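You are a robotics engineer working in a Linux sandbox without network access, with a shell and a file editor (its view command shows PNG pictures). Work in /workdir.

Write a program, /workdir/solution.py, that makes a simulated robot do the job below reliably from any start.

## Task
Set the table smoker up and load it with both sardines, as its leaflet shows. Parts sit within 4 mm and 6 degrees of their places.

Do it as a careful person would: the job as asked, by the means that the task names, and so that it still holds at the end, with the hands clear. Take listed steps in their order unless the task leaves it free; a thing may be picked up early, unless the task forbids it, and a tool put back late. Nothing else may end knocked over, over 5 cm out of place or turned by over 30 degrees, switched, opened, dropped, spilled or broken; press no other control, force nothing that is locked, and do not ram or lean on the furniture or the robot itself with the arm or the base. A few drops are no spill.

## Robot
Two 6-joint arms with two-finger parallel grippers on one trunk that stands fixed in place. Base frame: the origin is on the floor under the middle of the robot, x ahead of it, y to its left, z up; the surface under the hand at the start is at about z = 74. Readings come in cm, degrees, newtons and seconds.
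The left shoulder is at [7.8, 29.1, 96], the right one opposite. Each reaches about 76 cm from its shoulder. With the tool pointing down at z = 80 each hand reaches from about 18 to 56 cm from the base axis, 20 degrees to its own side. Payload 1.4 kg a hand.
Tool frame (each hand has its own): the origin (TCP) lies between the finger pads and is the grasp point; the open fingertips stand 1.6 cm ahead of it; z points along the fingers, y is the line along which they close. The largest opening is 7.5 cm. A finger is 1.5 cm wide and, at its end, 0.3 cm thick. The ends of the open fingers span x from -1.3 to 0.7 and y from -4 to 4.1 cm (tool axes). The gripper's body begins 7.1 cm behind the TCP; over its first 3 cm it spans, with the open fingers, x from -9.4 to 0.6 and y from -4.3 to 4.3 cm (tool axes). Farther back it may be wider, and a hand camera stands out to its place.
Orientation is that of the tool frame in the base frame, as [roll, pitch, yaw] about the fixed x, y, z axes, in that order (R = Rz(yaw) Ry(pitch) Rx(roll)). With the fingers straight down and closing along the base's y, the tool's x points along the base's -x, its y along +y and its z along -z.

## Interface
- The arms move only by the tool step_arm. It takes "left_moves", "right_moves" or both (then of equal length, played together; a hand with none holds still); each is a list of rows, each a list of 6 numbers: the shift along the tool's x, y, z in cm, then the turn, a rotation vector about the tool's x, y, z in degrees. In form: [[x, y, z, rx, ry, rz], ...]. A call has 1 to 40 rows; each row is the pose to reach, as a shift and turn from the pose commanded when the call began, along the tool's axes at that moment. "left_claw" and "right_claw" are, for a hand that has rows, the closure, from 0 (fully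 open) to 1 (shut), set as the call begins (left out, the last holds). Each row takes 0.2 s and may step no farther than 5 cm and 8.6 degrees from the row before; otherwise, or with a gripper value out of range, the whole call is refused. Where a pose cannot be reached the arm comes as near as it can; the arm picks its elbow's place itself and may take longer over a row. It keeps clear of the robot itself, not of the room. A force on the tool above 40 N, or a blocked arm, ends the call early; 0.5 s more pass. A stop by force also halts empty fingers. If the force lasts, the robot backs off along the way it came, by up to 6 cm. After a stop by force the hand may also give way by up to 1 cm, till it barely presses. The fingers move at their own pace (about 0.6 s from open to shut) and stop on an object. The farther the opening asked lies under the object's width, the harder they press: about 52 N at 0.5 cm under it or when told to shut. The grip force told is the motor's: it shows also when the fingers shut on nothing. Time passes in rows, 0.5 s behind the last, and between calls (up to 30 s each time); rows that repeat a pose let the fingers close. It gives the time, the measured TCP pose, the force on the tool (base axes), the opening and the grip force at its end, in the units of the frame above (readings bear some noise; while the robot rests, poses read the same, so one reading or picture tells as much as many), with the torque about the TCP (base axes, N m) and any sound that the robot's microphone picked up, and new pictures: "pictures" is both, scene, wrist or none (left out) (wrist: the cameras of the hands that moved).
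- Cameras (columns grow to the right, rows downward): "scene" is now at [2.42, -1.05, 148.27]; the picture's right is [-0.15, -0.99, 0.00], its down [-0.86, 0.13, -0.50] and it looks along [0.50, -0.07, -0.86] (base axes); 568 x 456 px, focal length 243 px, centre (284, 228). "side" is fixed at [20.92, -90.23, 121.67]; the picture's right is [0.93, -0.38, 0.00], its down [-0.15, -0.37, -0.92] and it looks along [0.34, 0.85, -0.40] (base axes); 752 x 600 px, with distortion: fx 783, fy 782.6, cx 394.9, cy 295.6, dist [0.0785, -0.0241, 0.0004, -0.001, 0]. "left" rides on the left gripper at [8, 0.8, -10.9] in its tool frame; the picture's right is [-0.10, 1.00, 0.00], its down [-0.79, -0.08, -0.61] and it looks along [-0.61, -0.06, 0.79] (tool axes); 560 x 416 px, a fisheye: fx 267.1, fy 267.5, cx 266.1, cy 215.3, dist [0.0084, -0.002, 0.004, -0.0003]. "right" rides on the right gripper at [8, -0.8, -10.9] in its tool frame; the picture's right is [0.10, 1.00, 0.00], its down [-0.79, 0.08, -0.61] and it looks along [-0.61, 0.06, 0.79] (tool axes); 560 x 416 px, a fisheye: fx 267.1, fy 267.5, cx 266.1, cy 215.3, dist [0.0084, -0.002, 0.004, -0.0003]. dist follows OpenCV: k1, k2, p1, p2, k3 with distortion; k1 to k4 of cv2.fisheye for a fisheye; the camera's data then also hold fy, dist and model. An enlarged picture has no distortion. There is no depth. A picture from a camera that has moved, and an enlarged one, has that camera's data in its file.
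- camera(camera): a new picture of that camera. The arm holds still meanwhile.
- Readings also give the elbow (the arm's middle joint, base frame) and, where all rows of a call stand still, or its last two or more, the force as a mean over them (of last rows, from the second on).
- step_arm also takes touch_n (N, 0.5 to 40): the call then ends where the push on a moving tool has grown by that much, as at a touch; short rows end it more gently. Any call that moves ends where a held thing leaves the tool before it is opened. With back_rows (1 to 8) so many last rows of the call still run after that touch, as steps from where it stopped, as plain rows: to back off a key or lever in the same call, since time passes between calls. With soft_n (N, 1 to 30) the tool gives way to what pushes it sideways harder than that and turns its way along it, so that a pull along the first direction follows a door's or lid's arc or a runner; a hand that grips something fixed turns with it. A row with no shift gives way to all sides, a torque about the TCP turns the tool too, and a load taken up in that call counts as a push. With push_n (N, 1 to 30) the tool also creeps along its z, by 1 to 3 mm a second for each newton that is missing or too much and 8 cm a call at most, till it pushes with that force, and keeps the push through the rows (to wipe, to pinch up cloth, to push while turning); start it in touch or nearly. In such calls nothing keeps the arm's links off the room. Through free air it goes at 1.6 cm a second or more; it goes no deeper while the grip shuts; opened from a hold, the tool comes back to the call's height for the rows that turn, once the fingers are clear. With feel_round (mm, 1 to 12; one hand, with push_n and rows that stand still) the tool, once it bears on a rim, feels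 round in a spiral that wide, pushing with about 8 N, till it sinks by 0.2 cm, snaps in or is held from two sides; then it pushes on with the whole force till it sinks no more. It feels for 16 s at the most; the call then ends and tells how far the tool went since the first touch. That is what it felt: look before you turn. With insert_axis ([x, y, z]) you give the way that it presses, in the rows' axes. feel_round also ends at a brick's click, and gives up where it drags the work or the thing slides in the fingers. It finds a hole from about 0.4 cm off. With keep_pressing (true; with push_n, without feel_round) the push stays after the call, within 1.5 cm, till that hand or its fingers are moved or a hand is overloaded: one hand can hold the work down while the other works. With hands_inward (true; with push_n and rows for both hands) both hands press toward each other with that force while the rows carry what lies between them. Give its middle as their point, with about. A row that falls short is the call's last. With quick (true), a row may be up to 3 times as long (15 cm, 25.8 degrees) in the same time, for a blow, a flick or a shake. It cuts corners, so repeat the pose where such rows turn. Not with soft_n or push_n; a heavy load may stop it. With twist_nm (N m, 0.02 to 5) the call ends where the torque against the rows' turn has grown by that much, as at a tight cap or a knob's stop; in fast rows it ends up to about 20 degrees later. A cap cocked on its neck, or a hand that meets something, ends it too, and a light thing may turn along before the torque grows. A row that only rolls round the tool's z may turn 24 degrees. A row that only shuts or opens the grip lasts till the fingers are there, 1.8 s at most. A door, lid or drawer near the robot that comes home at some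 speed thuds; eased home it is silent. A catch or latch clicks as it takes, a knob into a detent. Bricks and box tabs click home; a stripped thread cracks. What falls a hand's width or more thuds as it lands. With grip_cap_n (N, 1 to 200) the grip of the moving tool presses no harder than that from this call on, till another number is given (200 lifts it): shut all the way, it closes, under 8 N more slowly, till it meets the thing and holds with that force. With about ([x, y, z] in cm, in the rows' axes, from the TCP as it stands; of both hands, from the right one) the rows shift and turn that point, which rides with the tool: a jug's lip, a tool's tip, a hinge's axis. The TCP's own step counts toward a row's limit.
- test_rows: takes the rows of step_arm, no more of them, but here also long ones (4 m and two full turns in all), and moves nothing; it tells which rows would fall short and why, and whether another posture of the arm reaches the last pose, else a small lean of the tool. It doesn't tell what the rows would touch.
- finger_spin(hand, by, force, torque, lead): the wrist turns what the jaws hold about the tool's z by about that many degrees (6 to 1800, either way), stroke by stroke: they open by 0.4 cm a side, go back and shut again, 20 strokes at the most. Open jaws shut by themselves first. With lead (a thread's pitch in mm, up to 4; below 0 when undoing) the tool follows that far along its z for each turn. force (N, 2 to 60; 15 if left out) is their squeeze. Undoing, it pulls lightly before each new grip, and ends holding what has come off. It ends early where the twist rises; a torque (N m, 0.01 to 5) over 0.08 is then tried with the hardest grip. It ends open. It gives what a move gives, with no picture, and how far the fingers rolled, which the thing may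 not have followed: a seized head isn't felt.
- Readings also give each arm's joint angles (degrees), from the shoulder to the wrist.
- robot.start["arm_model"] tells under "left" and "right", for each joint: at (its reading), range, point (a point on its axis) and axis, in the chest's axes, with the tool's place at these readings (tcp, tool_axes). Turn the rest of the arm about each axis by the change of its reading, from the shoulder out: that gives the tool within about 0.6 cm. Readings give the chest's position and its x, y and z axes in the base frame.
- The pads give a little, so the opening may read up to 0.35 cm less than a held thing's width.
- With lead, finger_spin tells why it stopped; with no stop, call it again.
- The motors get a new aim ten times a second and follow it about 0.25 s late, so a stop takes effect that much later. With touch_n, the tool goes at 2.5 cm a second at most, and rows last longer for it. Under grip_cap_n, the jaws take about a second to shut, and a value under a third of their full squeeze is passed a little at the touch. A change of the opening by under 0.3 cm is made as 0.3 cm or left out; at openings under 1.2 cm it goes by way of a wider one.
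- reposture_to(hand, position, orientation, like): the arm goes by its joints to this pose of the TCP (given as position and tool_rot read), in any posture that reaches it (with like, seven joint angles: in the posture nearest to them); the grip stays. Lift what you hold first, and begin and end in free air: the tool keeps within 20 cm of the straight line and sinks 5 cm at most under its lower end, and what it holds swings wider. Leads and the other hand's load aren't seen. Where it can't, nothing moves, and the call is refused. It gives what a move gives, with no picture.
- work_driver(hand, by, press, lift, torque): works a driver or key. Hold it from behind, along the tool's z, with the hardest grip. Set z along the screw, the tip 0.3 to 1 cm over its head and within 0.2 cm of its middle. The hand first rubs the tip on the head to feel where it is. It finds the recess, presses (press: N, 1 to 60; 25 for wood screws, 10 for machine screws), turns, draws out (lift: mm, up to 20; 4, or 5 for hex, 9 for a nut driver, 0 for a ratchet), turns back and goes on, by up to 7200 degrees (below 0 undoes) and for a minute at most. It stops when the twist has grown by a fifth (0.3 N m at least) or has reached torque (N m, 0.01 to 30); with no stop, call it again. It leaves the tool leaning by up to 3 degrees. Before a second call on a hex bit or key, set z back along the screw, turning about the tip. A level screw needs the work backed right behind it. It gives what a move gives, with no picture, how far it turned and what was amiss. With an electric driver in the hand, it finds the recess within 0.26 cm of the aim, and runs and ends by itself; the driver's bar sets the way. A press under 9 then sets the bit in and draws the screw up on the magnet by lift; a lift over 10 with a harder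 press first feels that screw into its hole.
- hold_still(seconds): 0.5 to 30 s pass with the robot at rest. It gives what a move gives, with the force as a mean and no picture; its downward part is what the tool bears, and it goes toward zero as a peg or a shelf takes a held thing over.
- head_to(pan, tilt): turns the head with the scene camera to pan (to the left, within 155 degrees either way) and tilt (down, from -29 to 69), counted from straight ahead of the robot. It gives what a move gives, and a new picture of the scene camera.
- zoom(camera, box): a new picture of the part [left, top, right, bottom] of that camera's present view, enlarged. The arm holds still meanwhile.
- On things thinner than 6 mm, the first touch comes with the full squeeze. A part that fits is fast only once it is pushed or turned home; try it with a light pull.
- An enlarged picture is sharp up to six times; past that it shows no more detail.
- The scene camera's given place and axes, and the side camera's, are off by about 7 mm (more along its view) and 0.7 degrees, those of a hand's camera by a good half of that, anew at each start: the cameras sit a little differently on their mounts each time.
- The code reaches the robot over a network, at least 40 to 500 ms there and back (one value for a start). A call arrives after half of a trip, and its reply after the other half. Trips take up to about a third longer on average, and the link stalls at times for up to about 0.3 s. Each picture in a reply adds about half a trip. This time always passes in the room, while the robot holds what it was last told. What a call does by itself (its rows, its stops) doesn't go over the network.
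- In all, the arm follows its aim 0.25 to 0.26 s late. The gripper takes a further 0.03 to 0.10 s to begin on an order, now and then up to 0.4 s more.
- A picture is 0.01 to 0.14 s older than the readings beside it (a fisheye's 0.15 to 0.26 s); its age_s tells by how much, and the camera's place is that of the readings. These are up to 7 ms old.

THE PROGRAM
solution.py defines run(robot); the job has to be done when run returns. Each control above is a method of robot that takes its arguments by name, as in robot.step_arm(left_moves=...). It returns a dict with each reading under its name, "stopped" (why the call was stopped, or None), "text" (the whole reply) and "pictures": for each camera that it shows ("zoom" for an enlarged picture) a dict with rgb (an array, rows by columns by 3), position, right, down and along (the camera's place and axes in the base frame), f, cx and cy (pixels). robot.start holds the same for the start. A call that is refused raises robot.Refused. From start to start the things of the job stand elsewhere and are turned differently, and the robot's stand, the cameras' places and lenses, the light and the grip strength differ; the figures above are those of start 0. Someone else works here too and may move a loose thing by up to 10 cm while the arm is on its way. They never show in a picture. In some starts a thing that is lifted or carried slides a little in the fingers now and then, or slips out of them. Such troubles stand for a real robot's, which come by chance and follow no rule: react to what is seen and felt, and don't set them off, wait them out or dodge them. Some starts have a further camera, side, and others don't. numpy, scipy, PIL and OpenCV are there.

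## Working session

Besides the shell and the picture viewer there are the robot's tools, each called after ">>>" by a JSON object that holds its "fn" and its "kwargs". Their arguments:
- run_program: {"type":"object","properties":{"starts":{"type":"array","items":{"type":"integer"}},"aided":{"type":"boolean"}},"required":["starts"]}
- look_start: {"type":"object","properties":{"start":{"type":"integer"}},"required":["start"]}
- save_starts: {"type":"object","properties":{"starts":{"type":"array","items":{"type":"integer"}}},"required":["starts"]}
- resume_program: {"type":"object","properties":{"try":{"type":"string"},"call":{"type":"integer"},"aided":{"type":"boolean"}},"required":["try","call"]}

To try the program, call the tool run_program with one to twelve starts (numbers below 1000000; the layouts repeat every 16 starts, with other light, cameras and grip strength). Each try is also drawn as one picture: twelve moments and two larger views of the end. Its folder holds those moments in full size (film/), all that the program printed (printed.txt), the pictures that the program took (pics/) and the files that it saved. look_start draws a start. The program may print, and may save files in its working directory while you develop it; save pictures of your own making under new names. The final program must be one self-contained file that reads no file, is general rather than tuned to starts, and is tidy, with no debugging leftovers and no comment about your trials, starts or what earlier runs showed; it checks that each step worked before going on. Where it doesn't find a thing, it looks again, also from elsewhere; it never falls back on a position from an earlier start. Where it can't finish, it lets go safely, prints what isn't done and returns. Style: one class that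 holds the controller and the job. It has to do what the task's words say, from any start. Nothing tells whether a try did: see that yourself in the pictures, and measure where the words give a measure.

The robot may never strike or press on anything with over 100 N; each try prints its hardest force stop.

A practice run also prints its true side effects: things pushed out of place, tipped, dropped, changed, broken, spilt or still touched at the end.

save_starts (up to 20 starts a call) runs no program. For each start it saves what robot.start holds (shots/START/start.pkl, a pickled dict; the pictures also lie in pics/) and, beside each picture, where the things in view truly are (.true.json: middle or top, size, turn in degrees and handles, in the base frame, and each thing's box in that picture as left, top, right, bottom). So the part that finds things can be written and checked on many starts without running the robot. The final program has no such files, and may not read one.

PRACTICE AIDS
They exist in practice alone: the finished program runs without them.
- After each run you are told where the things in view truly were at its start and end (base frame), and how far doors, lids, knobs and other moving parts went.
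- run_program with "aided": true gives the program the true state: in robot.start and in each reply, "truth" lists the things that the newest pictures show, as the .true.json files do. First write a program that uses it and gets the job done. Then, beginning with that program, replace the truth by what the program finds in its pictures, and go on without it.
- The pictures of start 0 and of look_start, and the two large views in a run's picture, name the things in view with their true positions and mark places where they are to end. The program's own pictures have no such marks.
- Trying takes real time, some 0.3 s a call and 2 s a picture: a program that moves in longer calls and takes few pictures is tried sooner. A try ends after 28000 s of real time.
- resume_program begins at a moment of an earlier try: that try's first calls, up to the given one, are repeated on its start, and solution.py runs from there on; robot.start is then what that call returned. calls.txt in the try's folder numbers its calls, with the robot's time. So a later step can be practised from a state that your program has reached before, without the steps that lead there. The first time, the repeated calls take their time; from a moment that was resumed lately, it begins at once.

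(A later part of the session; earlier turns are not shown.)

```bash
cd /workdir; sed -n 1,450p src/p5_job.py
```

```text
# ---------------------------------------------------------------- the job

PARTS = ('stand', 'pan', 'lid', 'plate', 'burner', 'tray', 'sardine 1', 'sardine 2', 'rack', 'cup')
LEAST_SHARE = {'stand': .55, 'pan': .55, 'lid': .8, 'plate': .8, 'burner': .72, 'tray': .75, 'sardine': .68, 'rack': .6, 'cup': .6}
SQUEEZE, SMALL = {'sardine': 4, 'cup': 14}, ('sardine', 'cup')
HOVER, FISH_BED = 1, .4  # how high the stand is slid, and a fish lies above the foot of the tray or the rack
HAND_ERROR, LARGEST_HAND_ERROR = spread(.6, 3), 4
HALVES = [(19, 74, -8, 46), (19, 74, -48, 8)]
LOOKOUTS = [(hand, tool((x, side * y, 97), 180, lean), (x - 14, x + 20, side * y - 24, side * y + 24))
            for hand, side in zip(HANDS, (1, -1)) for x, y, lean in ((38, 20, 0), (50, 18, 20))]
PARKED = {'left': tool((28, 38, 97)), 'right': tool((28, -38, 97))}
WEIGHT = {'stand': 11, 'burner': 1.2, 'pan': 4.5, 'cup': .3, 'plate': 2.3, 'rack': 1, 'sardine': .3, 'lid': 4}
GIVE = np.degrees(.01) / np.array([80, 80, 80, 10, 10, 10])  # degrees that a joint yields to one N cm
SAG, FRICTION = np.array([0, -.2, -.1, 0, 0, 0]), np.array([.38, 1.45, .95, .85, .8, .58])
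STICTION = np.array([.08, .2, .28, .2, .1, .1])
JOINT_RANGE = np.array([[-140, -20, 19, -87.5, -87.5, -117.5], [140, 110, 170, 87.5, 87.5, 117.5]])
FINGERTIPS = np.array([(.1, 0, 1.2), (-2, 0, 1.2), (.1, 1.5, 1.2), (.1, -1.5, 1.2), (.1, 0, -.5)])
TURN_WEIGHT = 7  # the miss in cm that counts as much as a radian
RESTING_LEAD, LONGEST_LEAD = 7, 7.6  # an aim much farther ahead of the tool makes the arm count as blocked
SEARCH = ((0, 0), (0, 0), (.2, 0), (-.2, 0), (0, .2), (0, -.2), (0, 0))
ROUNDS, MOST_TROUBLES = 50, 10  # for the job, for one step
Hold = namedtuple('Hold', 'name hand grasp origin lag')


class SmokerJob:
    """Keeps a Kalman filter over the poses of cameras, hands and parts, steers the soft arms by it, and does the job.
    A RuntimeError ends an attempt at a step; the step is then planned anew from what the cameras show."""

    def __init__(self, robot):
        self.robot = robot
        self.parent, self.local, self.given = {}, {}, {}
        frames = ('scene', 'left', 'right', 'left camera', 'right camera') + PARTS
        self.slot = {name: slice(6 * index, 6 * index + 6) for index, name in enumerate(frames)}
        self.covariance = np.zeros((6 * len(frames),) * 2)
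        self.opening, self.command, self.lag, self.lag_covariance = {}, {}, {}, {}
        self.unsure, self.lost = set(), set(PARTS)
        self.done, self.flips, self.shunned, self.placings = [], [0, 180], [], dict.fromkeys(STEPS, 0)
        self.hold = self.scene = self.ground = self.attempt = None
        self.cup_upside_down = False
        self.note(robot.start)
        self.put('scene', None, EYE, spread((.7, .7, 1.2), .8))
        for hand in HANDS:
            self.put(hand, None, EYE, HAND_ERROR)
            self.put(hand + ' camera', hand, EYE, spread(.35, .4))
            self.given[hand + ' camera'] = inv(self.given[hand]) @ camera_pose(robot.start['pictures'][hand])
            self.command[hand] = self.given[hand]
            self.lag[hand] = np.c_[SAG, FRICTION]
            self.lag_covariance[hand] = np.array([np.diag([.6, .2 * friction]) ** 2 for friction in FRICTION])

    # ------------------------------------------------------------ where things are

    def put(self, name, parent, T, covariance):
        """Starts a frame afresh at T in its parent (None: the room)."""
        self.parent[name], self.local[name] = parent, T
        self.covariance[self.slot[name]] = self.covariance[:, self.slot[name]] = 0
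        self.doubt(name, covariance)

    def doubt(self, name, covariance):
        self.covariance[self.slot[name], self.slot[name]] += covariance

    def base(self, name):
        return self.world(self.parent[name]) @ self.given.get(name, EYE)

    def world(self, name):
        return EYE if name is None else self.base(name) @ self.local[name]

    def layout(self):
        return {name: self.world(name) for name in PARTS if name in self.local}

    def chain(self, name):
        """A frame and all that it rides on."""
        return [] if name is None else [name] + self.chain(self.parent.get(name))

    def holder(self, name):
        return next((link for link in self.chain(name) if link in HANDS), None)

    def group(self, name):
        """The parts that ride on a frame, with the frame itself if it is a part."""
        return [part for part in self.layout() if name in self.chain(part)]

    def relative(self, viewer, name):
        """A frame's pose as seen from another, and how nudges of all frames act on it."""
        T, effect = self.world(name), np.zeros((6, len(self.covariance)))
        for sign, frame in ((1, name), (-1, viewer)):
            for link in self.chain(frame):
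                effect[:, self.slot[link]] += sign * lever(T[:3, 3] - self.world(link)[:3, 3]) @ both(self.base(link))
        return inv(self.world(viewer)) @ T, both(self.world(viewer)).T @ effect

    def uncertainty(self, viewer, name):
        effect = self.relative(viewer, name)[1]
        return effect @ self.covariance @ effect.T

    def learn(self, viewer, name, information, pull):
        """Takes in evidence on the nudge of a frame's pose as seen from another."""
        effect = self.relative(viewer, name)[1]
        gain = self.covariance @ effect.T @ np.linalg.inv(np.eye(6) + information @ effect @ self.covariance @ effect.T)
        for frame in self.local:
            self.local[frame] = nudge(self.local[frame], gain[self.slot[frame]] @ pull)
        self.covariance -= gain @ information @ effect @ self.covariance
        self.covariance = (self.covariance + self.covariance.T) / 2

    def lay_flat(self, name, level):
        """Takes in that a part lies flat at this level in its parent."""
        T = self.local[name]
        information = np.diag([0, 0, 1 / .02, 1 / .002, 1 / .002, 0]) ** 2
        self.learn(self.parent[name], name, information, information @ between(T, flat(*T[:2, 3], level, heading(T))))

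    def leeway(self, name):
        """How a part may have moved unnoticed, as a covariance in its parent."""
        if name in HANDS:
            return spread(.3, .6)
        if self.parent[name] in HANDS:
            arm = lever(self.local[name][:3, 3])
            roll, swivel = 2 if kind(name) == 'sardine' else .3, .3 if self.opening[self.parent[name]] < 1 else 1.5
            return arm @ spread((.3, .02, .3), (roll, 3, swivel)) @ arm.T
        if name in self.unsure or (kind(name) == 'sardine' and self.parent[name] and name not in self.done):
            return spread(.3, (3, 3, 2))
        play = .2 if self.parent[name] else 1
        return spread((.4 * play, .4 * play, 0), (0, 0, 3 * play * (kind(name) not in ROUND)))

    # ------------------------------------------------------------ looking

    def note(self, reply):
        for hand in HANDS:
            if hand + '_position' in reply:
                T = pose(reply[hand + '_position'], Rotation.from_euler('xyz', reply[hand + '_tool_rot'], degrees=True).as_matrix())
                if hand in self.local:
                    step = between(self.given[hand], T)
                    way, angle = np.linalg.norm(step[:3]), np.degrees(np.linalg.norm(step[3:]))
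                    moved = min(1., 5 * way)
                    self.doubt(hand, spread(.05 * moved + .012 * way + .004 * angle, .15 * moved + .025 * way + .015 * angle))
                    for name in self.layout():
                        if self.parent[name] == hand:
                            self.doubt(name, .002 * moved * self.leeway(name))
                self.given[hand], self.opening[hand] = T, reply[hand + '_opening']
        return reply

    def observe(self, camera, picture, focus):
        """Fits all that a picture shows. Gives for each part in view how well it fits, 1 being enough. Those in focus
        are also searched for where they may have been moved to, and are noted as lost or as found."""
        eye, hand, edges = inv(self.world(camera)), camera.split()[0], with_edges(picture)
        shown = [name for name, T in self.layout().items() if in_view(picture, apply(eye @ T, SKELETON[kind(name)])).mean() > .15]
        shown.sort(key=lambda name: np.linalg.norm((eye @ self.world(name))[:3, 3]) + 50 * (name in focus) + 50 * (name in self.unsure))
        held = [name for name in shown if self.holder(name)]
        standing, shares = [name for name in shown if name not in held], {}
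        if hand in HANDS:
            for name in held:
                shares[name] = self.fit(camera, edges, [name], [name] * (name in focus))
            if held:
                cover = [apply(self.relative(camera, name)[0], SKELETON[kind(name)]) for name in held]
                edges = with_edges(picture, np.vstack(cover))
            else:
                self.sight_fingers(hand, edges)
            steady = [name for name in standing if name not in self.unsure]
            if len(steady) > 1:
                self.fit(camera, edges, steady, [hand])
        for name in standing:
            suspects = [name, hand] if name in self.done and hand in HANDS else [name]
            shares[name] = self.fit(camera, edges, [name], suspects * (name in focus))
        if hand not in HANDS:
            for name in held:
                shares[name] = self.fit(camera, edges, [name], [self.holder(name), name] * (name in focus))
        for misled in (arm for arm in HANDS if np.linalg.norm(self.local[arm][:3, 3]) > LARGEST_HAND_ERROR):
            self.put(misled, None, EYE, HAND_ERROR)
        shares = {name: share / LEAST_SHARE[kind(name)] for name, share in shares.items() if share is not None}
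        self.lost |= {name for name in focus if shares.get(name, 1) < .65}
        self.lost -= {name for name in focus if shares.get(name, 0) > 1}
        return shares

    def fit(self, camera, picture, members, suspects):
        """Fits parts to a picture as one body and takes in the result. If they fit much better with the suspect
        frames shifted, those are taken to have moved. Gives the share of edges found, or None if too few show."""
        name, eye = members[0], inv(self.world(camera))
        blockers = [(gripper_shape(self.opening[hand]), eye @ self.world(hand), .15 if camera.startswith(hand) else .5) for hand in HANDS]
        blockers += [(shape, eye @ T, .5) for hand in HANDS if not camera.startswith(hand) for shape, T in arm_shapes(hand, self.world(hand))]
        blockers += [(SHAPES[kind(other)], eye @ T, .08) for other, T in self.layout().items() if other not in members]
        shapes = [(SHAPES[kind(member)], self.relative(name, member)[0]) for member in members]
        T, effect = self.relative(camera, name)
        if kind(name) == 'sardine' and len(members) == 1:
            picture = with_edges(picture, picture['cover'], np.linalg.norm(T[:3, 3]))
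        expected = effect @ self.covariance @ effect.T + spread(.05, .3)
        least = min(LEAST_SHARE[kind(member)] for member in members)
        found, moved = match(picture, shapes, T, expected, blockers), 0
        if found.count < 30:
            return None
        if suspects and found.count > 60:
            leeway = sum(effect[:, self.slot[frame]] @ self.leeway(frame) @ effect[:, self.slot[frame]].T for frame in suspects)
            for scale, margin in ((1, .08), (12, .15)):
                if found.share < least or (scale == 1 and len(members) == 1 and name != 'rack'):
                    looser = match(picture, shapes, T, expected + scale * leeway, blockers)
                    if looser.score * min(1, looser.count / found.count) > found.score + margin and looser.share > .9 * least:
                        found, moved = looser, scale
        if found.share > .75 * least:
            for frame in suspects:
                self.doubt(frame, moved * self.leeway(frame))
            floor = spread(.12, .5) if len(members) > 1 else spread((.03, .03, .3), .25) if camera == 'scene' else spread(.02, .12)
            self.learn(camera, name, *tempered(found, floor))
        if members == ['cup'] and name in self.unsure and found.share > least:
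            self.orient_cup(faces_as_taken(picture, found.pose, blockers))
        return found.share if found.count > 60 else None

    def orient_cup(self, as_taken):
        """On its side, the cup's frame is turned to point to its top; standing, it points up even if the cup doesn't."""
        if as_taken is not None:
            on_side = tilt(self.world('cup')) > 60
            self.cup_upside_down = not (as_taken or on_side)
            if on_side and not as_taken:
                self.local['cup'] = self.local['cup'] @ CUP_OVER

    def sight_fingers(self, hand, picture):
        camera = hand + ' camera'
        found = match(picture, [(fingers_shape(self.opening[hand]), EYE)], self.relative(camera, hand)[0], self.uncertainty(camera, hand))
        if found.share > .5:
            self.learn(camera, hand, *tempered(found, spread(.05, .5)))

    def look(self, hand, *focus):
        return self.observe(hand + ' camera', self.robot.camera(camera=hand)['pictures'][hand], focus)

    def enlarge(self, points):
        """A picture of these points of the room from the scene camera."""
        pixels = project(self.scene, apply(inv(self.world('scene')), points))
        size = np.array(self.scene['rgb'].shape[1::-1])
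        low, high = np.clip(pixels.min(0), 0, size - 30), np.clip(pixels.max(0) + 1, 30, size)
        return self.robot.zoom(camera='scene', box=[int(edge) for edge in np.r_[low, high]])['pictures']['zoom']

    def close_up(self, parts):
        points = np.vstack([apply(T, SKELETON[kind(name)]) for name, T in parts])
        return self.enlarge(np.vstack([points + shift for shift in mirrored([(3, 3, 0)])]))

    def inspect(self, *focus):
        """Looks at these parts closely with the scene camera."""
        return self.observe('scene', self.close_up([(name, self.world(name)) for name in focus]), focus)

    def overview(self, region):
        return self.enlarge([(x, y, TABLE) for x in region[:2] for y in region[2:]])

    def viewpoints(self):
        """A camera and its pictures of regions of the table: first from the head, then from the free hands."""
        yield 'scene', [(self.overview(region), region) for region in HALVES]
        for hand, place, region in LOOKOUTS:
            if not self.group(hand):
                self.park(HANDS[hand == 'left'])
                self.travel(hand, place)
                picture = self.robot.camera(camera=hand)['pictures'][hand]
                self.observe(hand + ' camera', picture, [])
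                yield hand + ' camera', [(picture, region)]

    def find(self):
        """Searches for the lost parts, each with what it bears."""
        for camera, pictures in self.viewpoints():
            eye = self.world(camera)
            views = [(with_edges(picture), *from_above(picture, eye, region), region) for picture, region in pictures]
            for search_for in (self.find_flat, self.find_askew, self.find_tumbled):
                for name in PARTS:
                    if name in self.lost and not self.holder(name):
                        search_for(name, camera, eye, views)
            if all(map(self.holder, self.lost)):
                return
        if self.lost != {'tray'} or self.ground is None:
            raise RuntimeError('not found: ' + ', '.join(sorted(self.lost)))

    def members(self, name):
        return [(SHAPES[kind(part)], self.relative(name, part)[0]) for part in self.group(name)] or [(SHAPES[kind(name)], EYE)]

    def offers(self, name, eye, views, stances, loose, things=()):
        """Likely poses of a part as seen from eye, the best first, each with the picture that shows it.
        Stances are its poses before it is turned about the upright and shifted along the table."""
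        what, members, found = kind(name), self.members(name), []
        blockers = [(SHAPES[other], inv(eye) @ T, .08) for other, T in things]
        for (picture, view, above, region), stance in itertools.product(views, stances):
            step, yaws = .4 if what in HEADINGS else .8, range(0, 360 if tilt(stance) else HEADINGS.get(what, 180), 5)
            for place in candidates(view, above, region, [(shape, stance @ T) for shape, T in members], step, yaws):
                T = inv(eye) @ place @ stance
                ray = np.r_[T[:3, 3], 0, 0, 0] / np.linalg.norm(T[:3, 3])
                covariance = turned(loose + spread(.3, .3), inv(eye)) + 3 * loose[2, 2] * np.outer(ray, ray)
                found.append((match(picture, members, T, covariance, blockers), picture))
        found.sort(key=lambda entry: -entry[0].share)
        return [(fit.pose, picture) for fit, picture in found if fit.share > LEAST_SHARE[what] - .1]

    def underneath(self, T, *ignored):
        """The parts that are known to stand where T is."""
        return {name for name, place in self.layout().items() if not (self.holder(name) or name in self.lost or name in ignored)
                and (np.abs(apply(inv(place), T[:3, 3])[:2]) < HALF_SIZE[kind(name)] + .5).all()}

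    def find_flat(self, name, camera, eye, views):
        """Searches for a part lying flat on the table, or a fish on the tray."""
        what, group = kind(name), self.group(name)
        loose = spread((.5, .5, .05), (.3, .3, 3 * (what not in ROUND)))
        for seen, picture in self.offers(name, eye, views, [flat(z=TABLE)], loose):
            eye = self.world(camera)
            T = eye @ seen
            covered = self.underneath(T, *group)
            if covered - ({'tray'} if what == 'sardine' else set()):
                continue
            level = TABLE + FISH_BED * bool(covered)
            T = flat(*(T[:2, 3] + (eye[:2, 3] - T[:2, 3]) * (level - T[2, 3]) / (eye[2, 3] - T[2, 3])), level, heading(T))
            if len(group) > 1 and abs(heading(inv(self.world(name)) @ T)) > 90:
                T = T @ flat(yaw=180)
            picture = self.close_up([(name, T)]) if camera == 'scene' else picture
            if what == 'sardine':
                edges, wide = with_edges(picture), turned(4 * loose, inv(eye))
                fits = [match(edges, self.members(name), inv(eye) @ T @ flat(yaw=flip), wide) for flip in (0, 180)]
                T = eye @ max(fits, key=lambda fit: fit.score).pose
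            doubt = spread((.7, .7, .03), (.1, .1, 3 * (what not in ROUND)))
            if self.confirm(name, camera, picture, flat(*T[:2, 3], level, heading(T)), doubt, False):
                return

    def find_askew(self, name, camera, eye, views):
        """Searches for a part that was let go or seated, lying on other things near there."""
        if name in self.unsure or self.parent.get(name):
            self.find_near(name, camera, eye, views, [flat(z=max(self.world(name)[2, 3], TABLE + .7))], 10)

    def find_tumbled(self, name, camera, eye, views):
        """Searches for a part that was let go and has come to rest aslant or overturned, on the table or in the pan."""
        if name in self.unsure:
            levels = [TABLE + .3] + [self.world('pan')[2, 3] + 2.5] * ('pan' in self.done)
            self.find_near(name, camera, eye, views, [flat(z=level) @ T for level in levels for T in tumbles(kind(name))], 26)

    def find_near(self, name, camera, eye, views, stances, reach):
        last, things = self.world(name)[:2, 3], self.around(name)
        loose = spread((.5, .5, 1.2), (7, 7, 3))
        low, high = np.repeat(last - reach, 2), np.repeat(last + reach, 2)
        views = [(*view, np.clip(region, low, high)) for *view, region in views]
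        for seen, picture in self.offers(name, eye, [view for view in views if np.diff(view[-1])[::2].min() > 2], stances, loose, things):
            T = self.world(camera) @ seen
            if beyond(T[:3, 3], self.ground) < 10 and could_rest(kind(name), T, things):
                if self.confirm(name, camera, self.close_up([(name, T)]) if camera == 'scene' else picture, T, loose, True):
                    return

    def around(self, name):
        """The other things that are known to stand on the table."""
        return others(self.layout(), *self.group(name), *self.lost, *filter(self.holder, self.layout()))

    def confirm(self, name, camera, picture, T, covariance, unsure):
        """Takes a part to be at T if the picture bears that out."""
        before, was_unsure = (self.parent.get(name), self.local.get(name)), set(self.unsure)
        self.put(name, None, T, covariance)
        (self.unsure.add if unsure else self.unsure.discard)(name)
        shares = self.observe(camera, picture, [name])
        if max(shares.get(part, 0) for part in self.group(name)) > 1:
            self.lost -= set(self.group(name))
            return True
        if before[1] is None:
            del self.local[name], self.parent[name]
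        else:
            self.put(name, *before, covariance)
        self.unsure = was_unsure
        return False

    # ------------------------------------------------------------ moving

    def sag(self, hand, q):
        """How far the joints yield to the load at these angles."""
        if self.hold is None or self.parent[self.hold.name] != hand:
            return np.zeros(6)
        heights = [(forward(hand, q + step) @ self.local[self.hold.name])[2, 3] for step in np.vstack([np.zeros(6), np.eye(6)])]
        return -WEIGHT[kind(self.hold.name)] * GIVE * np.degrees(np.array(heights[1:]) - heights[0])

    def drive(self, hand, route):
        """Leads the joints along a route of readings. Each joint's aim is set beyond its goal by its sag and its
        friction, and both are learnt from where the moves end. A long lead is eased off at the end; friction then holds."""
        start, aim = joints(hand, self.given[hand])[:6], joints(hand, self.command[hand])[:6]
        lag, aims, way, last = self.lag[hand], [], np.zeros(6), start.copy()
        for q in route:
            moving = np.abs(q - last) > .03
            way[moving], last[moving] = np.sign(q - last)[moving], q[moving]
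            lead = lag[:, 0] + way * lag[:, 1] - self.sag(hand, q)
            step = between(forward(hand, q), forward(hand, q + lead))
            length = max(np.linalg.norm(step[:3]), .7 * np.degrees(np.linalg.norm(step[3:])))
            aim = np.where((way != 0) | (len(route) > 6), q + lead * min(1, LONGEST_LEAD / length), aim)
            aims.append(aim)
        self.send(hand, aims + [aim, aim - .8 * way * lag[:, 1]] * int(length > RESTING_LEAD))
        end = joints(hand, self.given[hand])[:6]
        far, short = np.abs(end - start)[1:4].sum(), aim - end + self.sag(hand, end)
        for j, covariance in enumerate(self.lag_covariance[hand]):
            covariance += np.diag([.05 + (.012 if j in (1, 2, 3) else .004) * far, .01 + .002 * far]) ** 2
            if way[j]:
                seen = np.array([1, way[j]])
                gain = covariance @ seen / (seen @ covariance @ seen + STICTION[j] ** 2)
                lag[j] += gain * (short[j] - seen @ lag[j])
                covariance -= np.outer(gain, seen @ covariance)
        lag[:, 1] = np.clip(lag[:, 1], .55 * FRICTION, 1.6 * FRICTION)

    def send(self, hand, aims):
        """Commands these joint angles one after another, in rows short enough."""
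        poses = [self.command[hand]]
        for aim in aims:
            start, step = poses[-1], between(poses[-1], forward(hand, np.clip(aim, *JOINT_RANGE)))
            count = int(max(np.linalg.norm(step[:3]) / 4.5, np.degrees(np.linalg.norm(step[3:])) / 8)) + 1
            poses += [nudge(start, step * (index + 1) / count) for index in range(count)]
        poses = poses[1:] + poses[-1:]
        for first in range(0, len(poses), 40):
            steps = [between(EYE, inv(self.command[hand]) @ T) for T in poses[first:first + 40]]
            rows = [[float(value) for value in np.r_[step[:3], np.degrees(step[3:])]] for step in steps]
            reply = self.note(self.robot.step_arm(**{hand + '_moves': rows}))
            self.command[hand] = poses[first:first + 40][-1]
            if reply['stopped']:
                self.command[hand] = self.given[hand]
                self.lag_covariance[hand][:, 0, 0] += 1
                if 'left the tool' in reply['stopped'] and self.group(hand):
                    self.drop()
                raise RuntimeError(f"the {hand} hand was stopped: {reply['stopped']}")

    def grip(self, hand, opening, squeeze=200):
        rows = [[0.] * 6] * (10 if squeeze < 200 else 4)
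        closure = float(np.clip(1 - opening / 7.5, 0, 1))
        self.note(self.robot.step_arm(**{hand + '_moves': rows, hand + '_claw': closure}, grip_cap_n=squeeze))

    def move(self, hand, *goals, pace=2.0):
        """Takes the true tool through these poses, easing in and out of each."""
        route, start = [], self.world(hand)
        for goal in goals:
            route += [within_reach(hand, T @ inv(self.local[hand])) for T in eased(start, goal, pace)]
            start = goal
        self.drive(hand, route)

    def travel(self, hand, goal):
        """Goes up, across just high enough to clear everything, and down to goal."""
        start, load = self.world(hand), self.group(hand)
        points = np.vstack([hull(self.opening[hand])] + [apply(inv(start) @ self.world(name), SKELETON[kind(name)]) for name in load])
        across = np.array(eased(flat(z=-start[2, 3]) @ start, flat(z=-goal[2, 3]) @ goal, 2))
        swept, things = apply(across, points), others(self.layout(), *load)
        strays = [apply(self.world(part), SKELETON[kind(part)])[:, 2].max() - TABLE for name in self.lost - set(load) for part in self.group(name)]
        unknown = max(strays + [TALLEST])
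        if load and not strays:
            unknown *= beyond(swept, self.ground) > 2
        berth = 2.2 + 2 * np.sqrt(self.uncertainty(None, hand)[2, 2])
        height = max(min(start[2, 3], goal[2, 3]), TABLE + berth - (swept[..., 2] - unknown).min())
        while room(swept + [0, 0, height], things).min() < berth:
            height += .5
        self.move(hand, *(flat(z=max(0, height - T[2, 3])) @ T for T in (start, goal)), goal, pace=2.0 if load else 3.0)

    def park(self, hand):
        """Takes a hand out of the way. The last bit goes by reposture_to, after which its command is known for sure."""
        if self.command[hand] is not PARKED[hand]:
            if self.scene is not None:
                self.travel(hand, PARKED[hand])
            orientation = Rotation.from_matrix(PARKED[hand][:3, :3]).as_euler('xyz', degrees=True)
            self.note(self.robot.reposture_to(hand=hand, position=PARKED[hand][:3, 3].tolist(), orientation=orientation.tolist()))
            self.command[hand], self.lag[hand][:, 0] = PARKED[hand], SAG

    def miss(self, frame, points, goal):
        """How far points of a frame are from where they would be with the frame at goal."""
        return apply(goal, points) - apply(self.world(frame), points)

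    def is_near(self, frame, points, goal, sideways, upright=np.inf):
        shifts = self.miss(frame, points, goal)
        return np.linalg.norm(shifts[:, :2], axis=1).max() < sideways and abs(shifts[:, 2].mean()) < upright and np.ptp(shifts[:, 2]) < 2.6 * upright
```

```bash
cd /workdir; sed -n 451,884p src/p5_job.py
```

```text
    def trim(self, frame, points, goal, upright_weight):
        """Shifts points of a hand or its load toward goal by a small step, turning only joints that are worth their stiction.
        Tells whether they followed."""
        hand, shifts, weights = self.holder(frame), self.miss(frame, points, goal), np.array([1, 1, upright_weight])
        riding = apply(inv(self.given[hand]) @ self.world(frame), points)
        q = joints(hand, self.given[hand])[:6]
        now, *stepped = (forward(hand, q + step) for step in np.vstack([np.zeros(6), .01 * np.eye(6)]))
        effects = [np.r_[((apply(T, riding) - apply(now, riding)) * weights).ravel(), TURN_WEIGHT * between(now, T)[3:]] for T in stepped]
        slope = np.vstack([np.transpose(effects) / .01, .04 * np.eye(6)])
        wanted = np.r_[(shifts * weights).ravel(), TURN_WEIGHT * between(self.world(frame), goal)[3:], np.zeros(6)]
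        plans = []
        for used in map(np.array, itertools.product((False, True), repeat=6)):
            if used.any():
                step = np.zeros(6)
                step[used] = np.linalg.lstsq(slope[:, used], wanted, rcond=None)[0]
                beyond = (np.abs(np.clip(q + step, *(JOINT_RANGE + [[1.5], [-1.5]])) - q - step)[used] ** 2).sum()
                plans.append((((slope @ step - wanted) ** 2).sum() + .5 * ((slope * STICTION)[:, used] ** 2).sum() + beyond, step))
        step = min(plans, key=lambda plan: plan[0])[1]
        self.drive(hand, [q + step * share for share in (.3, .7, 1)])
        return (slope @ step) @ slope @ (joints(hand, self.given[hand])[:6] - q) > .2 * ((slope @ step) ** 2).sum()

    def steer(self, frame, points, goal, watch, sideways):
        """Brings points of a hand or its load to goal() by the arm's readings, till watch() no longer shows a miss.
        Where they don't follow, it stops pushing."""
        hand, stalls = self.holder(frame), 0
        for _ in range(3):
            for _ in range(7):
                if self.is_near(frame, points, goal(), sideways, .3) or stalls == 3:
                    break
                if not stalls:
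                    lag = self.lag[hand].copy()
                stalls = 0 if self.trim(frame, points, goal(), sideways / .3) else stalls + 1
            if stalls == 3:
                self.relax(hand, lag)
            watch()
            if self.is_near(frame, points, goal(), 1.3 * sideways, .4) or stalls == 3:
                break
        if not self.is_near(frame, points, goal(), 1, 1):
            raise RuntimeError(f'the {hand} hand does not get where it should')

    def relax(self, hand, lag):
        """Takes the push out of a hand that has met something, and goes back to the lag known before that."""
        self.lag[hand], q = lag, joints(hand, self.given[hand])[:6]
        self.send(hand, [q + lag[:, 0] - self.sag(hand, q)])

    def lower(self, frame, points, above, level, sideways):
        """Lowers points of a hand or its load bit by bit to above(level), keeping them in line. Ends early on contact."""
        hand = self.holder(frame)
        aim, waited, stalls = np.inf, 0, 0
        while True:
            height = -self.miss(frame, points, above(0))[:, 2].mean()
            in_line = self.is_near(frame, points, above(0), sideways) or waited == 2
            stalls = (stalls + 1) * (height > aim + .25)
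            if not stalls:
                lag = self.lag[hand].copy()
            if height < level + .15 or stalls == 3 or (in_line and height > aim + .7):
                self.lag[hand] = lag
                return height
            if in_line or aim == np.inf:
                aim = min(aim, height)
                aim -= np.clip(aim - level, .3, .6) * in_line
            waited = (waited + 1) * (not in_line)
            self.trim(frame, points, above(aim), .6)

    # ------------------------------------------------------------ handling

    def pick(self, name, hand, grasp):
        """Shuts the hand on a part, watching all the way down that the part stays where it was."""
        what, planned = kind(name), self.world(name)

        def above(height):
            return flat(z=height) @ self.world(name) @ grasp.pose

        def watch():
            self.look(hand, name)
            if name in self.lost or np.linalg.norm(self.miss(name, SKELETON[what], planned), axis=1).max() > 3:
                raise RuntimeError(f'the {name} is not where it was')

        def highest(opening, gap):
            """The height from which on down the hand comes nearer than gap to other things."""
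            heights = np.arange(0, 18, .2)
            gaps = room(apply(above(0), hull(opening)) + heights[:, None, None] * [0, 0, 1], things).min(1)
            return heights[gaps < gap].max(initial=0)

        wide, things = min(grasp.opening + 1, 7.5), others(self.layout(), name)
        opening = wide if (room(apply(above(0), hull(wide)), things) > BERTH + .15).all() else grasp.opening
        top = max(grasp.depth - .3, highest(opening, .45))
        first = max(7, top + 3, highest(max(opening, self.opening[hand]), 2) + 1)
        self.attempt = hand, above(0)
        self.travel(hand, above(first))
        self.grip(hand, opening)
        watch()
        for height in np.linspace(first, top + 1.3, 2 + int((first - top) / 7))[1:]:
            self.move(hand, above(height), pace=1.2)
            watch()
        for _ in range(3):
            self.steer(hand, FINGERTIPS, lambda: above(top + .8), watch, .2)
            if self.lower(hand, FINGERTIPS, above, .05, .22) < .45:
                break
        else:
            raise RuntimeError(f'the fingers do not get round the {name}')
        watch()
        self.hold = Hold(name, hand, grasp, self.world(name), self.lag[hand].copy())
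        self.grip(hand, 0, SQUEEZE.get(what, 200))
        if not self.is_gripping():
            raise RuntimeError(f'the fingers shut to {self.opening[hand]} cm on the {name}')

    def is_gripping(self):
        width = self.hold.grasp.width
        return max(width - .7, .1) < self.opening[self.hold.hand] < width + .4

    def lift(self, name, hand, grasp, height=3.5):
        """Picks a part and takes it up; between the pads it is squared up."""
        self.pick(name, hand, grasp)
        step, square = between(EYE, inv(grasp.pose) @ self.relative(name, hand)[0]), grasp.width < 1
        T = inv(grasp.pose @ nudge(EYE, step * [1, 0, 1, kind(name) == 'sardine', 1, not square]))
        arm, roll = lever(T[:3, 3]), 2 if kind(name) in ('pan', 'sardine') else .7
        self.put(name, hand, T, arm @ spread((.15, .05, .15), (roll, 2, .6 if square else 2)) @ arm.T)
        self.unsure.discard(name)
        self.change_load(hand, name)
        self.move(hand, flat(z=height) @ self.world(hand), pace=height / 4)
        self.watch_load()

    def change_load(self, hand, name):
        """Notes that an arm bends differently as it takes up a part or is rid of it."""
        self.lag_covariance[hand][1:5, 0, 0] += .1
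        self.doubt(hand, min(WEIGHT[kind(name)] / 4, 1) * self.leeway(hand))

    def watch_load(self, support=None, closely=False):
        """Looks at the load and at what it is to stand on. A small load, which is easily hidden, is told by its width."""
        name, hand = self.hold[:2]
        self.look(hand, name, *self.chain(support))
        if not self.is_gripping() or (name in self.lost and kind(name) not in SMALL):
            raise RuntimeError(f'the {name} is not in the hand as it was')
        if support or closely:
            self.inspect(name, *self.chain(support))
        self.lost.discard(name)
        if support in self.lost:
            raise RuntimeError(f'the {support} is not where it was')

    def seat(self, place, from_afar):
        """Takes the load to its place in its support, lining it up above each narrow passage on the way.
        Where it catches, it is drawn up and tried again a little to one side."""
        name, hand = self.hold[:2]
        what = kind(name)
        (support, _, gates, clearance, _, bias), foot, shift = SEATS[what], FOOT[what], (0, 0)
        bottom, deep_enough = (0, .7 * gates[-1]) if gates[-1] else (.12, 1.2)

        def above(height):
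            return flat(-bias, 0, height) @ self.world(support) @ place @ flat(*shift)

        def watch():
            self.watch_load(support)

        def heights():
            return -self.miss(name, foot, above(0))[:, 2]

        def passes(gate, level):
            hover = gate + (1 if gate else .6)
            if heights().min() < hover - 1:
                self.move(hand, flat(z=hover - heights().min()) @ self.world(hand), pace=.6)
                watch()
            self.steer(name, foot, lambda: above(hover), watch, .55 * clearance)
            self.lower(name, foot, above, max(gate - 1, level), .65 * clearance)
            watch()
            if heights().max() > max(gate - .45, deep_enough):
                return False
            return gate - 1 < level or self.lower(name, foot, above, level, .65 * clearance) < level + 1

        if from_afar:
            self.travel(hand, above(gates[0] + 3) @ inv(self.local[name]))
            watch()
            self.move(hand, above(gates[0] + 1.6) @ inv(self.local[name]), pace=1)
        watch()
        for attempt, shift in enumerate(SEARCH):
            ahead = [gate for gate in gates if gate < heights().max() + .45] or gates[-1:]
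            shift = np.multiply(shift, heights().max() > deep_enough)
            if all(passes(gate, level) for gate, level in zip(ahead, [*np.add(ahead[1:], .8), bottom])):
                if self.is_near(name, foot.mean(0)[None], above(0), .18 + .03 * attempt):
                    break
        if heights().max() > 2:
            raise RuntimeError(f'the {name} does not go into its seat')
        self.placings[name] += 1
        self.let_go(support)

    def put_down(self, goal):
        """Stands the load on the table."""
        name, hand = self.hold[:2]
        self.travel(hand, flat(z=4) @ goal @ inv(self.local[name]))
        for height in (2, 1):
            self.look(hand, name)
            self.inspect(name)
            self.move(hand, flat(z=height) @ goal @ inv(self.local[name]), pace=1)
        self.lower(name, FOOT[kind(name)], lambda height: flat(z=height) @ goal, -.1, .4)
        self.let_go()

    def release(self):
        """Lowers the load, if there still is one, till it stands on something, and lets go."""
        hand, start = self.hold.hand, self.world(self.hold.hand)
        try:
            if self.group(hand) and not self.is_gripping():
                self.drop()
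            elif self.group(hand) and self.hold.name != 'stand':
                self.lower(hand, FINGERTIPS, lambda height: flat(z=height - 8) @ start, 0, 1)
        finally:
            self.let_go()

    def drop(self):
        """Takes the load to have slipped out and fallen."""
        name = self.hold.name
        T = fallen(kind(name), self.world(name), others(self.layout(), *self.group(name)))
        self.put(name, None, T, spread((1, 1, .4), 4))
        self.unsure.add(name)
        self.lost.add(name)

    def let_go(self, support=None):
        """Takes all push out of the hand, opens it, draws it up clear of the part and looks how that lies.
        The lag that was learnt while dragging the stand is forgotten."""
        (name, hand, grasp, _, lag), self.hold = self.hold, None
        if self.parent[name] == hand:
            T, rocks = self.relative(support, name)[0], kind(name) in ROUND
            doubt = self.uncertainty(support, name) + spread(.12, 3 if rocks else 1.2)
            self.put(name, support, at_rest(T) if rocks else T, doubt)
            if name == 'cup' and self.cup_upside_down:
                self.orient_cup(False)
        self.unsure.add(name)
        try:
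            self.relax(hand, lag if name == 'stand' else self.lag[hand])
        finally:
            self.grip(hand, min(max(grasp.opening, self.opening[hand] + .6), 7.5))
        self.change_load(hand, name)
        self.move(hand, flat(z=2.5) @ self.world(hand), flat(z=5.5) @ self.world(hand), pace=1.2)
        self.look(hand, name)

    def can_carry_off(self):
        """Whether the load is held and nothing is in its way upward."""
        name, hand = self.hold[:2]
        swept = apply(self.world(name), SKELETON[kind(name)]) + np.arange(1, 9, .25)[:, None, None] * [0, 0, 1]
        free = room(swept, others(self.layout(), *self.group(name))).min() > .15
        return free and name != 'stand' and self.parent[name] == hand and self.is_gripping()

    # ------------------------------------------------------------ the steps

    def arrange(self):
        """One move toward a stand that the arms reach well: a slide, held by its ring just off the table, or else a
        neighbour put aside. Tells whether there was one to make."""
        layout = self.layout()
        cost, route = best_slide(layout, self.done, self.ground, self.flips)
        neighbour = cost > CRAMPED and clearing(layout, self.done, self.ground, self.flips, cost)
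        if neighbour:
            self.shift(*neighbour)
            return True
        hand, grasp, route = stroke(layout, self.done, route, self.shunned)
        if route:
            self.lift('stand', hand, grasp, HOVER)
            lead = np.zeros(2)
            for goal in route + route[-1:]:
                self.move(hand, flat(*lead, HOVER) @ goal @ grasp.pose, pace=.8)
                self.watch_load(closely=True)
                lead = np.clip(lead + .5 * (goal - self.world('stand'))[:2, 3], -1, 1)
            self.lower(hand, FINGERTIPS, lambda height: flat(z=height) @ route[-1] @ grasp.pose, -.2, 1)
            self.let_go()
        return bool(route)

    def shift(self, name, plan):
        if plan.cost == np.inf:
            raise RuntimeError(f'no hand can move the {name}')
        self.lift(name, plan.hand, plan.grasp)
        self.put_down(plan.goal)

    def drag(self, name, lane):
        """Drags a fish that lies too cramped on the rack for the usual grasps into a lane."""
        costs = access('sardine askew', self.world(name), others(self.layout(), name), 1, self.shunned)
        if costs.min() == np.inf:
            raise RuntimeError(f'no hand reaches the {name}')
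        h, index = np.unravel_index(costs.argmin(), costs.shape)
        self.lift(name, HANDS[h], GRASPS['sardine askew'][index], .3)
        T = self.world(name)
        goal = lane @ inv(flat(*T[:2, 3], lane[2, 3], heading(T))) @ self.world(HANDS[h])
        self.move(HANDS[h], goal, pace=.4)
        self.steer(HANDS[h], FINGERTIPS, lambda: goal, self.watch_load, .15)
        self.let_go('pan')

    def step(self, name):
        """Takes a part to its seat, or makes a move that has to come before that."""
        layout, what = self.layout(), kind(name)
        if what in ROUND and tilt(layout[name]) > 60 or name == 'cup' and self.cup_upside_down:
            return self.shift(name, righting(name, layout, self.ground, self.shunned))
        if what == 'sardine' and 'rack' in self.underneath(layout[name]) and crowding(what, layout[name], others(layout, name)).min() == np.inf:
            lanes = [seat_pose(fish, layout, flip) for fish in ('sardine 1', 'sardine 2') for flip in (0, 180)]
            lane = min(lanes, key=lambda lane: np.abs(lane - layout[name]).sum())
            if np.abs(self.miss(name, FOOT[what], lane) @ lane[:3, 1]).max() > .55:
                return self.drag(name, lane)
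            layout[name] = lane  # so near it, the fingers find room as they do in it
        if name == 'sardine 1' and self.is_far(name) and 'sardine 2' not in self.done:
            self.flips = list(outlook(layout, self.done, layout['stand'][None], [0, 180])[1])
        goal, from_afar = seat_pose(name, layout, self.flips[0] * (what == 'sardine')), self.is_far(name)
        plan = transfer(name, layout, goal, rise(name), self.ground, self.shunned)
        if from_afar and self.parent[name] is None and (name == 'pan' or name == 'burner' and plan.cost > 2) and self.arrange():
            return
        if from_afar and plan.cost > DETOUR + 1:
            first = stopover(name, layout, goal, self.ground, self.shunned)
            if first.cost + TOLL < plan.cost:
                return self.shift(name, first)
        if not from_afar and plan.cost == np.inf:
            plan = transfer(name, {**layout, name: self.nearest_seat(name)}, goal, 0, self.ground, self.shunned)
        if plan.cost == np.inf:
            raise RuntimeError(f'no hand reaches the {name} and its seat')
        self.lift(name, plan.hand, plan.grasp, 3.5 if from_afar else .5)
        self.seat(inv(layout[SEATS[what].support]) @ plan.goal, from_afar)

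    def is_far(self, name):
        sideways, _, _, angle = self.offset(name)
        return sideways > 1.6 or angle > 15

    def nearest_seat(self, name):
        seats = [seat_pose(name, self.layout(), flip) for flip in (self.flips if kind(name) == 'sardine' else (0, 180))]
        return min(seats, key=lambda T: abs(heading(inv(T) @ self.world(name))))

    def offset(self, name):
        """How far a part is from its seat: sideways, in height, in tilt and in heading."""
        T = inv(self.nearest_seat(name)) @ self.world(name)
        return np.linalg.norm(T[:2, 3]), abs(T[2, 3]), tilt(T), abs(heading(T)) * (kind(name) not in ROUND)

    def seated(self, name):
        sideways = min(.2 + .04 * self.placings[name], .39)
        if name in self.done:
            sideways = sideways + .07 if kind(name) == 'sardine' else .45
        in_place = (np.array(self.offset(name)) < (sideways, SEATS[kind(name)].slack, 5.5, 4.5)).all()
        return in_place and not (name == 'cup' and self.cup_upside_down)

    def still_seated(self, name):
        """A part that seems to have left its seat is looked at anew: as lying flat, then as lying in any way."""
        for askew in (set(), {name}):
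            if self.seated(name):
                return True
            self.unsure |= askew
            self.doubt(name, 25 * self.leeway(name))
            self.inspect(*self.chain(name))
        return False

    def locate(self):
        """Checks where the parts are that nothing covers, and searches for those that are not there."""
        if self.scene is None:
            self.scene = self.note(self.robot.head_to(pan=0, tilt=56))['pictures']['scene']
            self.given['scene'] = camera_pose(self.scene)
        else:
            fits = [self.observe('scene', self.overview(region), []) for region in HALVES]
            for name in filter(self.is_exposed, self.layout()):
                if name in self.lost | self.unsure or max(shares.get(name, 0) for shares in fits) < 1:
                    fit = self.inspect(*self.chain(name)).get(name)
                    if fit is not None:
                        (self.lost.add if fit < (.7 if self.parent[name] else 1) else self.lost.discard)(name)
            self.lost = set(filter(self.is_exposed, self.lost))
        if self.lost:
            self.find()
            for hand in HANDS:
                self.park(hand)

    def is_exposed(self, name):
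        covered = name in self.done and name != 'pan' and kind(name) != kind(max(self.done, key=STEPS.index))
        return not covered and not self.holder(name)

    def take_stock(self):
        """Frees the hands and takes them out of the way, looks where everything is, and judges what is done."""
        if self.hold and not self.can_carry_off():
            self.release()
        for hand in HANDS:
            self.park(hand)
        self.locate()
        if self.hold:
            name, hand, grasp, origin, _ = self.hold
            self.put_down(resting_place(name, self.layout(), self.ground, hand, grasp._replace(pose=inv(self.local[name])), origin))
            return self.take_stock()
        if self.ground is None:
            self.ground = known_table(self.layout())
        self.done = [name for name in self.done if not self.is_exposed(name) or self.still_seated(name)]
        for name in self.to_do()[:1]:
            support, level, _, _, slack, _ = SEATS[kind(name)]
            if name in self.unsure and self.offset(name)[0] < 1.6:
                if self.parent[name] != support:
                    self.put(name, support, self.relative(support, name)[0], self.uncertainty(support, name))
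                self.settle(name, level, slack)
                if name == 'rack' and name not in self.unsure and self.offset(name)[0] > .5:  # one wire taken for the next
                    self.put(name, support, inv(self.world(support)) @ self.nearest_seat(name), spread((.2, .2, .02), (.1, .1, 1)))
                self.inspect(*self.chain(name))
            if self.parent[name] == support and name not in self.unsure | self.lost and self.seated(name):
                self.done.append(name)
        for name in self.unsure & {name for name in PARTS if self.parent[name] is None}:
            beds = self.underneath(self.world(name), name) & {'tray', 'rack'}
            self.settle(name, max([TABLE] + [self.world(bed)[2, 3] + FISH_BED for bed in beds]), .6)

    def settle(self, name, level, slack):
        """Takes a part that was let go as lying flat at this level, if it looks so."""
        foot = FOOT[kind(name)]
        heights = apply(self.local[name], foot)[:, 2] - foot[:, 2] - level
        if (tilt(self.local[name]) < 4.5 if kind(name) in ROUND else np.ptp(heights) < .55) and abs(heights.mean()) < slack:
            self.lay_flat(name, level)
            self.unsure.discard(name)

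    def to_do(self):
        return [name for name in STEPS if name not in self.done]

    def give_up(self):
        """Puts down what is held where it came from, takes the hands away and tells what is not done."""
        actions = [lambda: self.hold and self.can_carry_off() and self.put_down(self.hold.origin), lambda: self.hold and self.release()]
        for action in actions + [lambda hand=hand: self.park(hand) for hand in HANDS]:
            try:
                action()
            except (RuntimeError, self.robot.Refused) as trouble:
                print(trouble)
        print('Not done:', ', '.join(self.to_do()) or 'the last check')

    def run(self):
        troubles = Counter()
        for _ in range(ROUNDS):
            try:
                self.attempt = None
                self.take_stock()
                if not self.to_do():
                    return print('The smoker is set up and loaded.')
                self.step(self.to_do()[0])
            except (RuntimeError, self.robot.Refused) as trouble:
                print(trouble)
                self.shunned += [(hand, self.world(hand)) for hand in HANDS] + [self.attempt] * bool(self.attempt)
                troubles[len(self.done)] += 1
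                if troubles[len(self.done)] == MOST_TROUBLES:
                    break
        self.give_up()


def run(robot):
    SmokerJob(robot).run()
```

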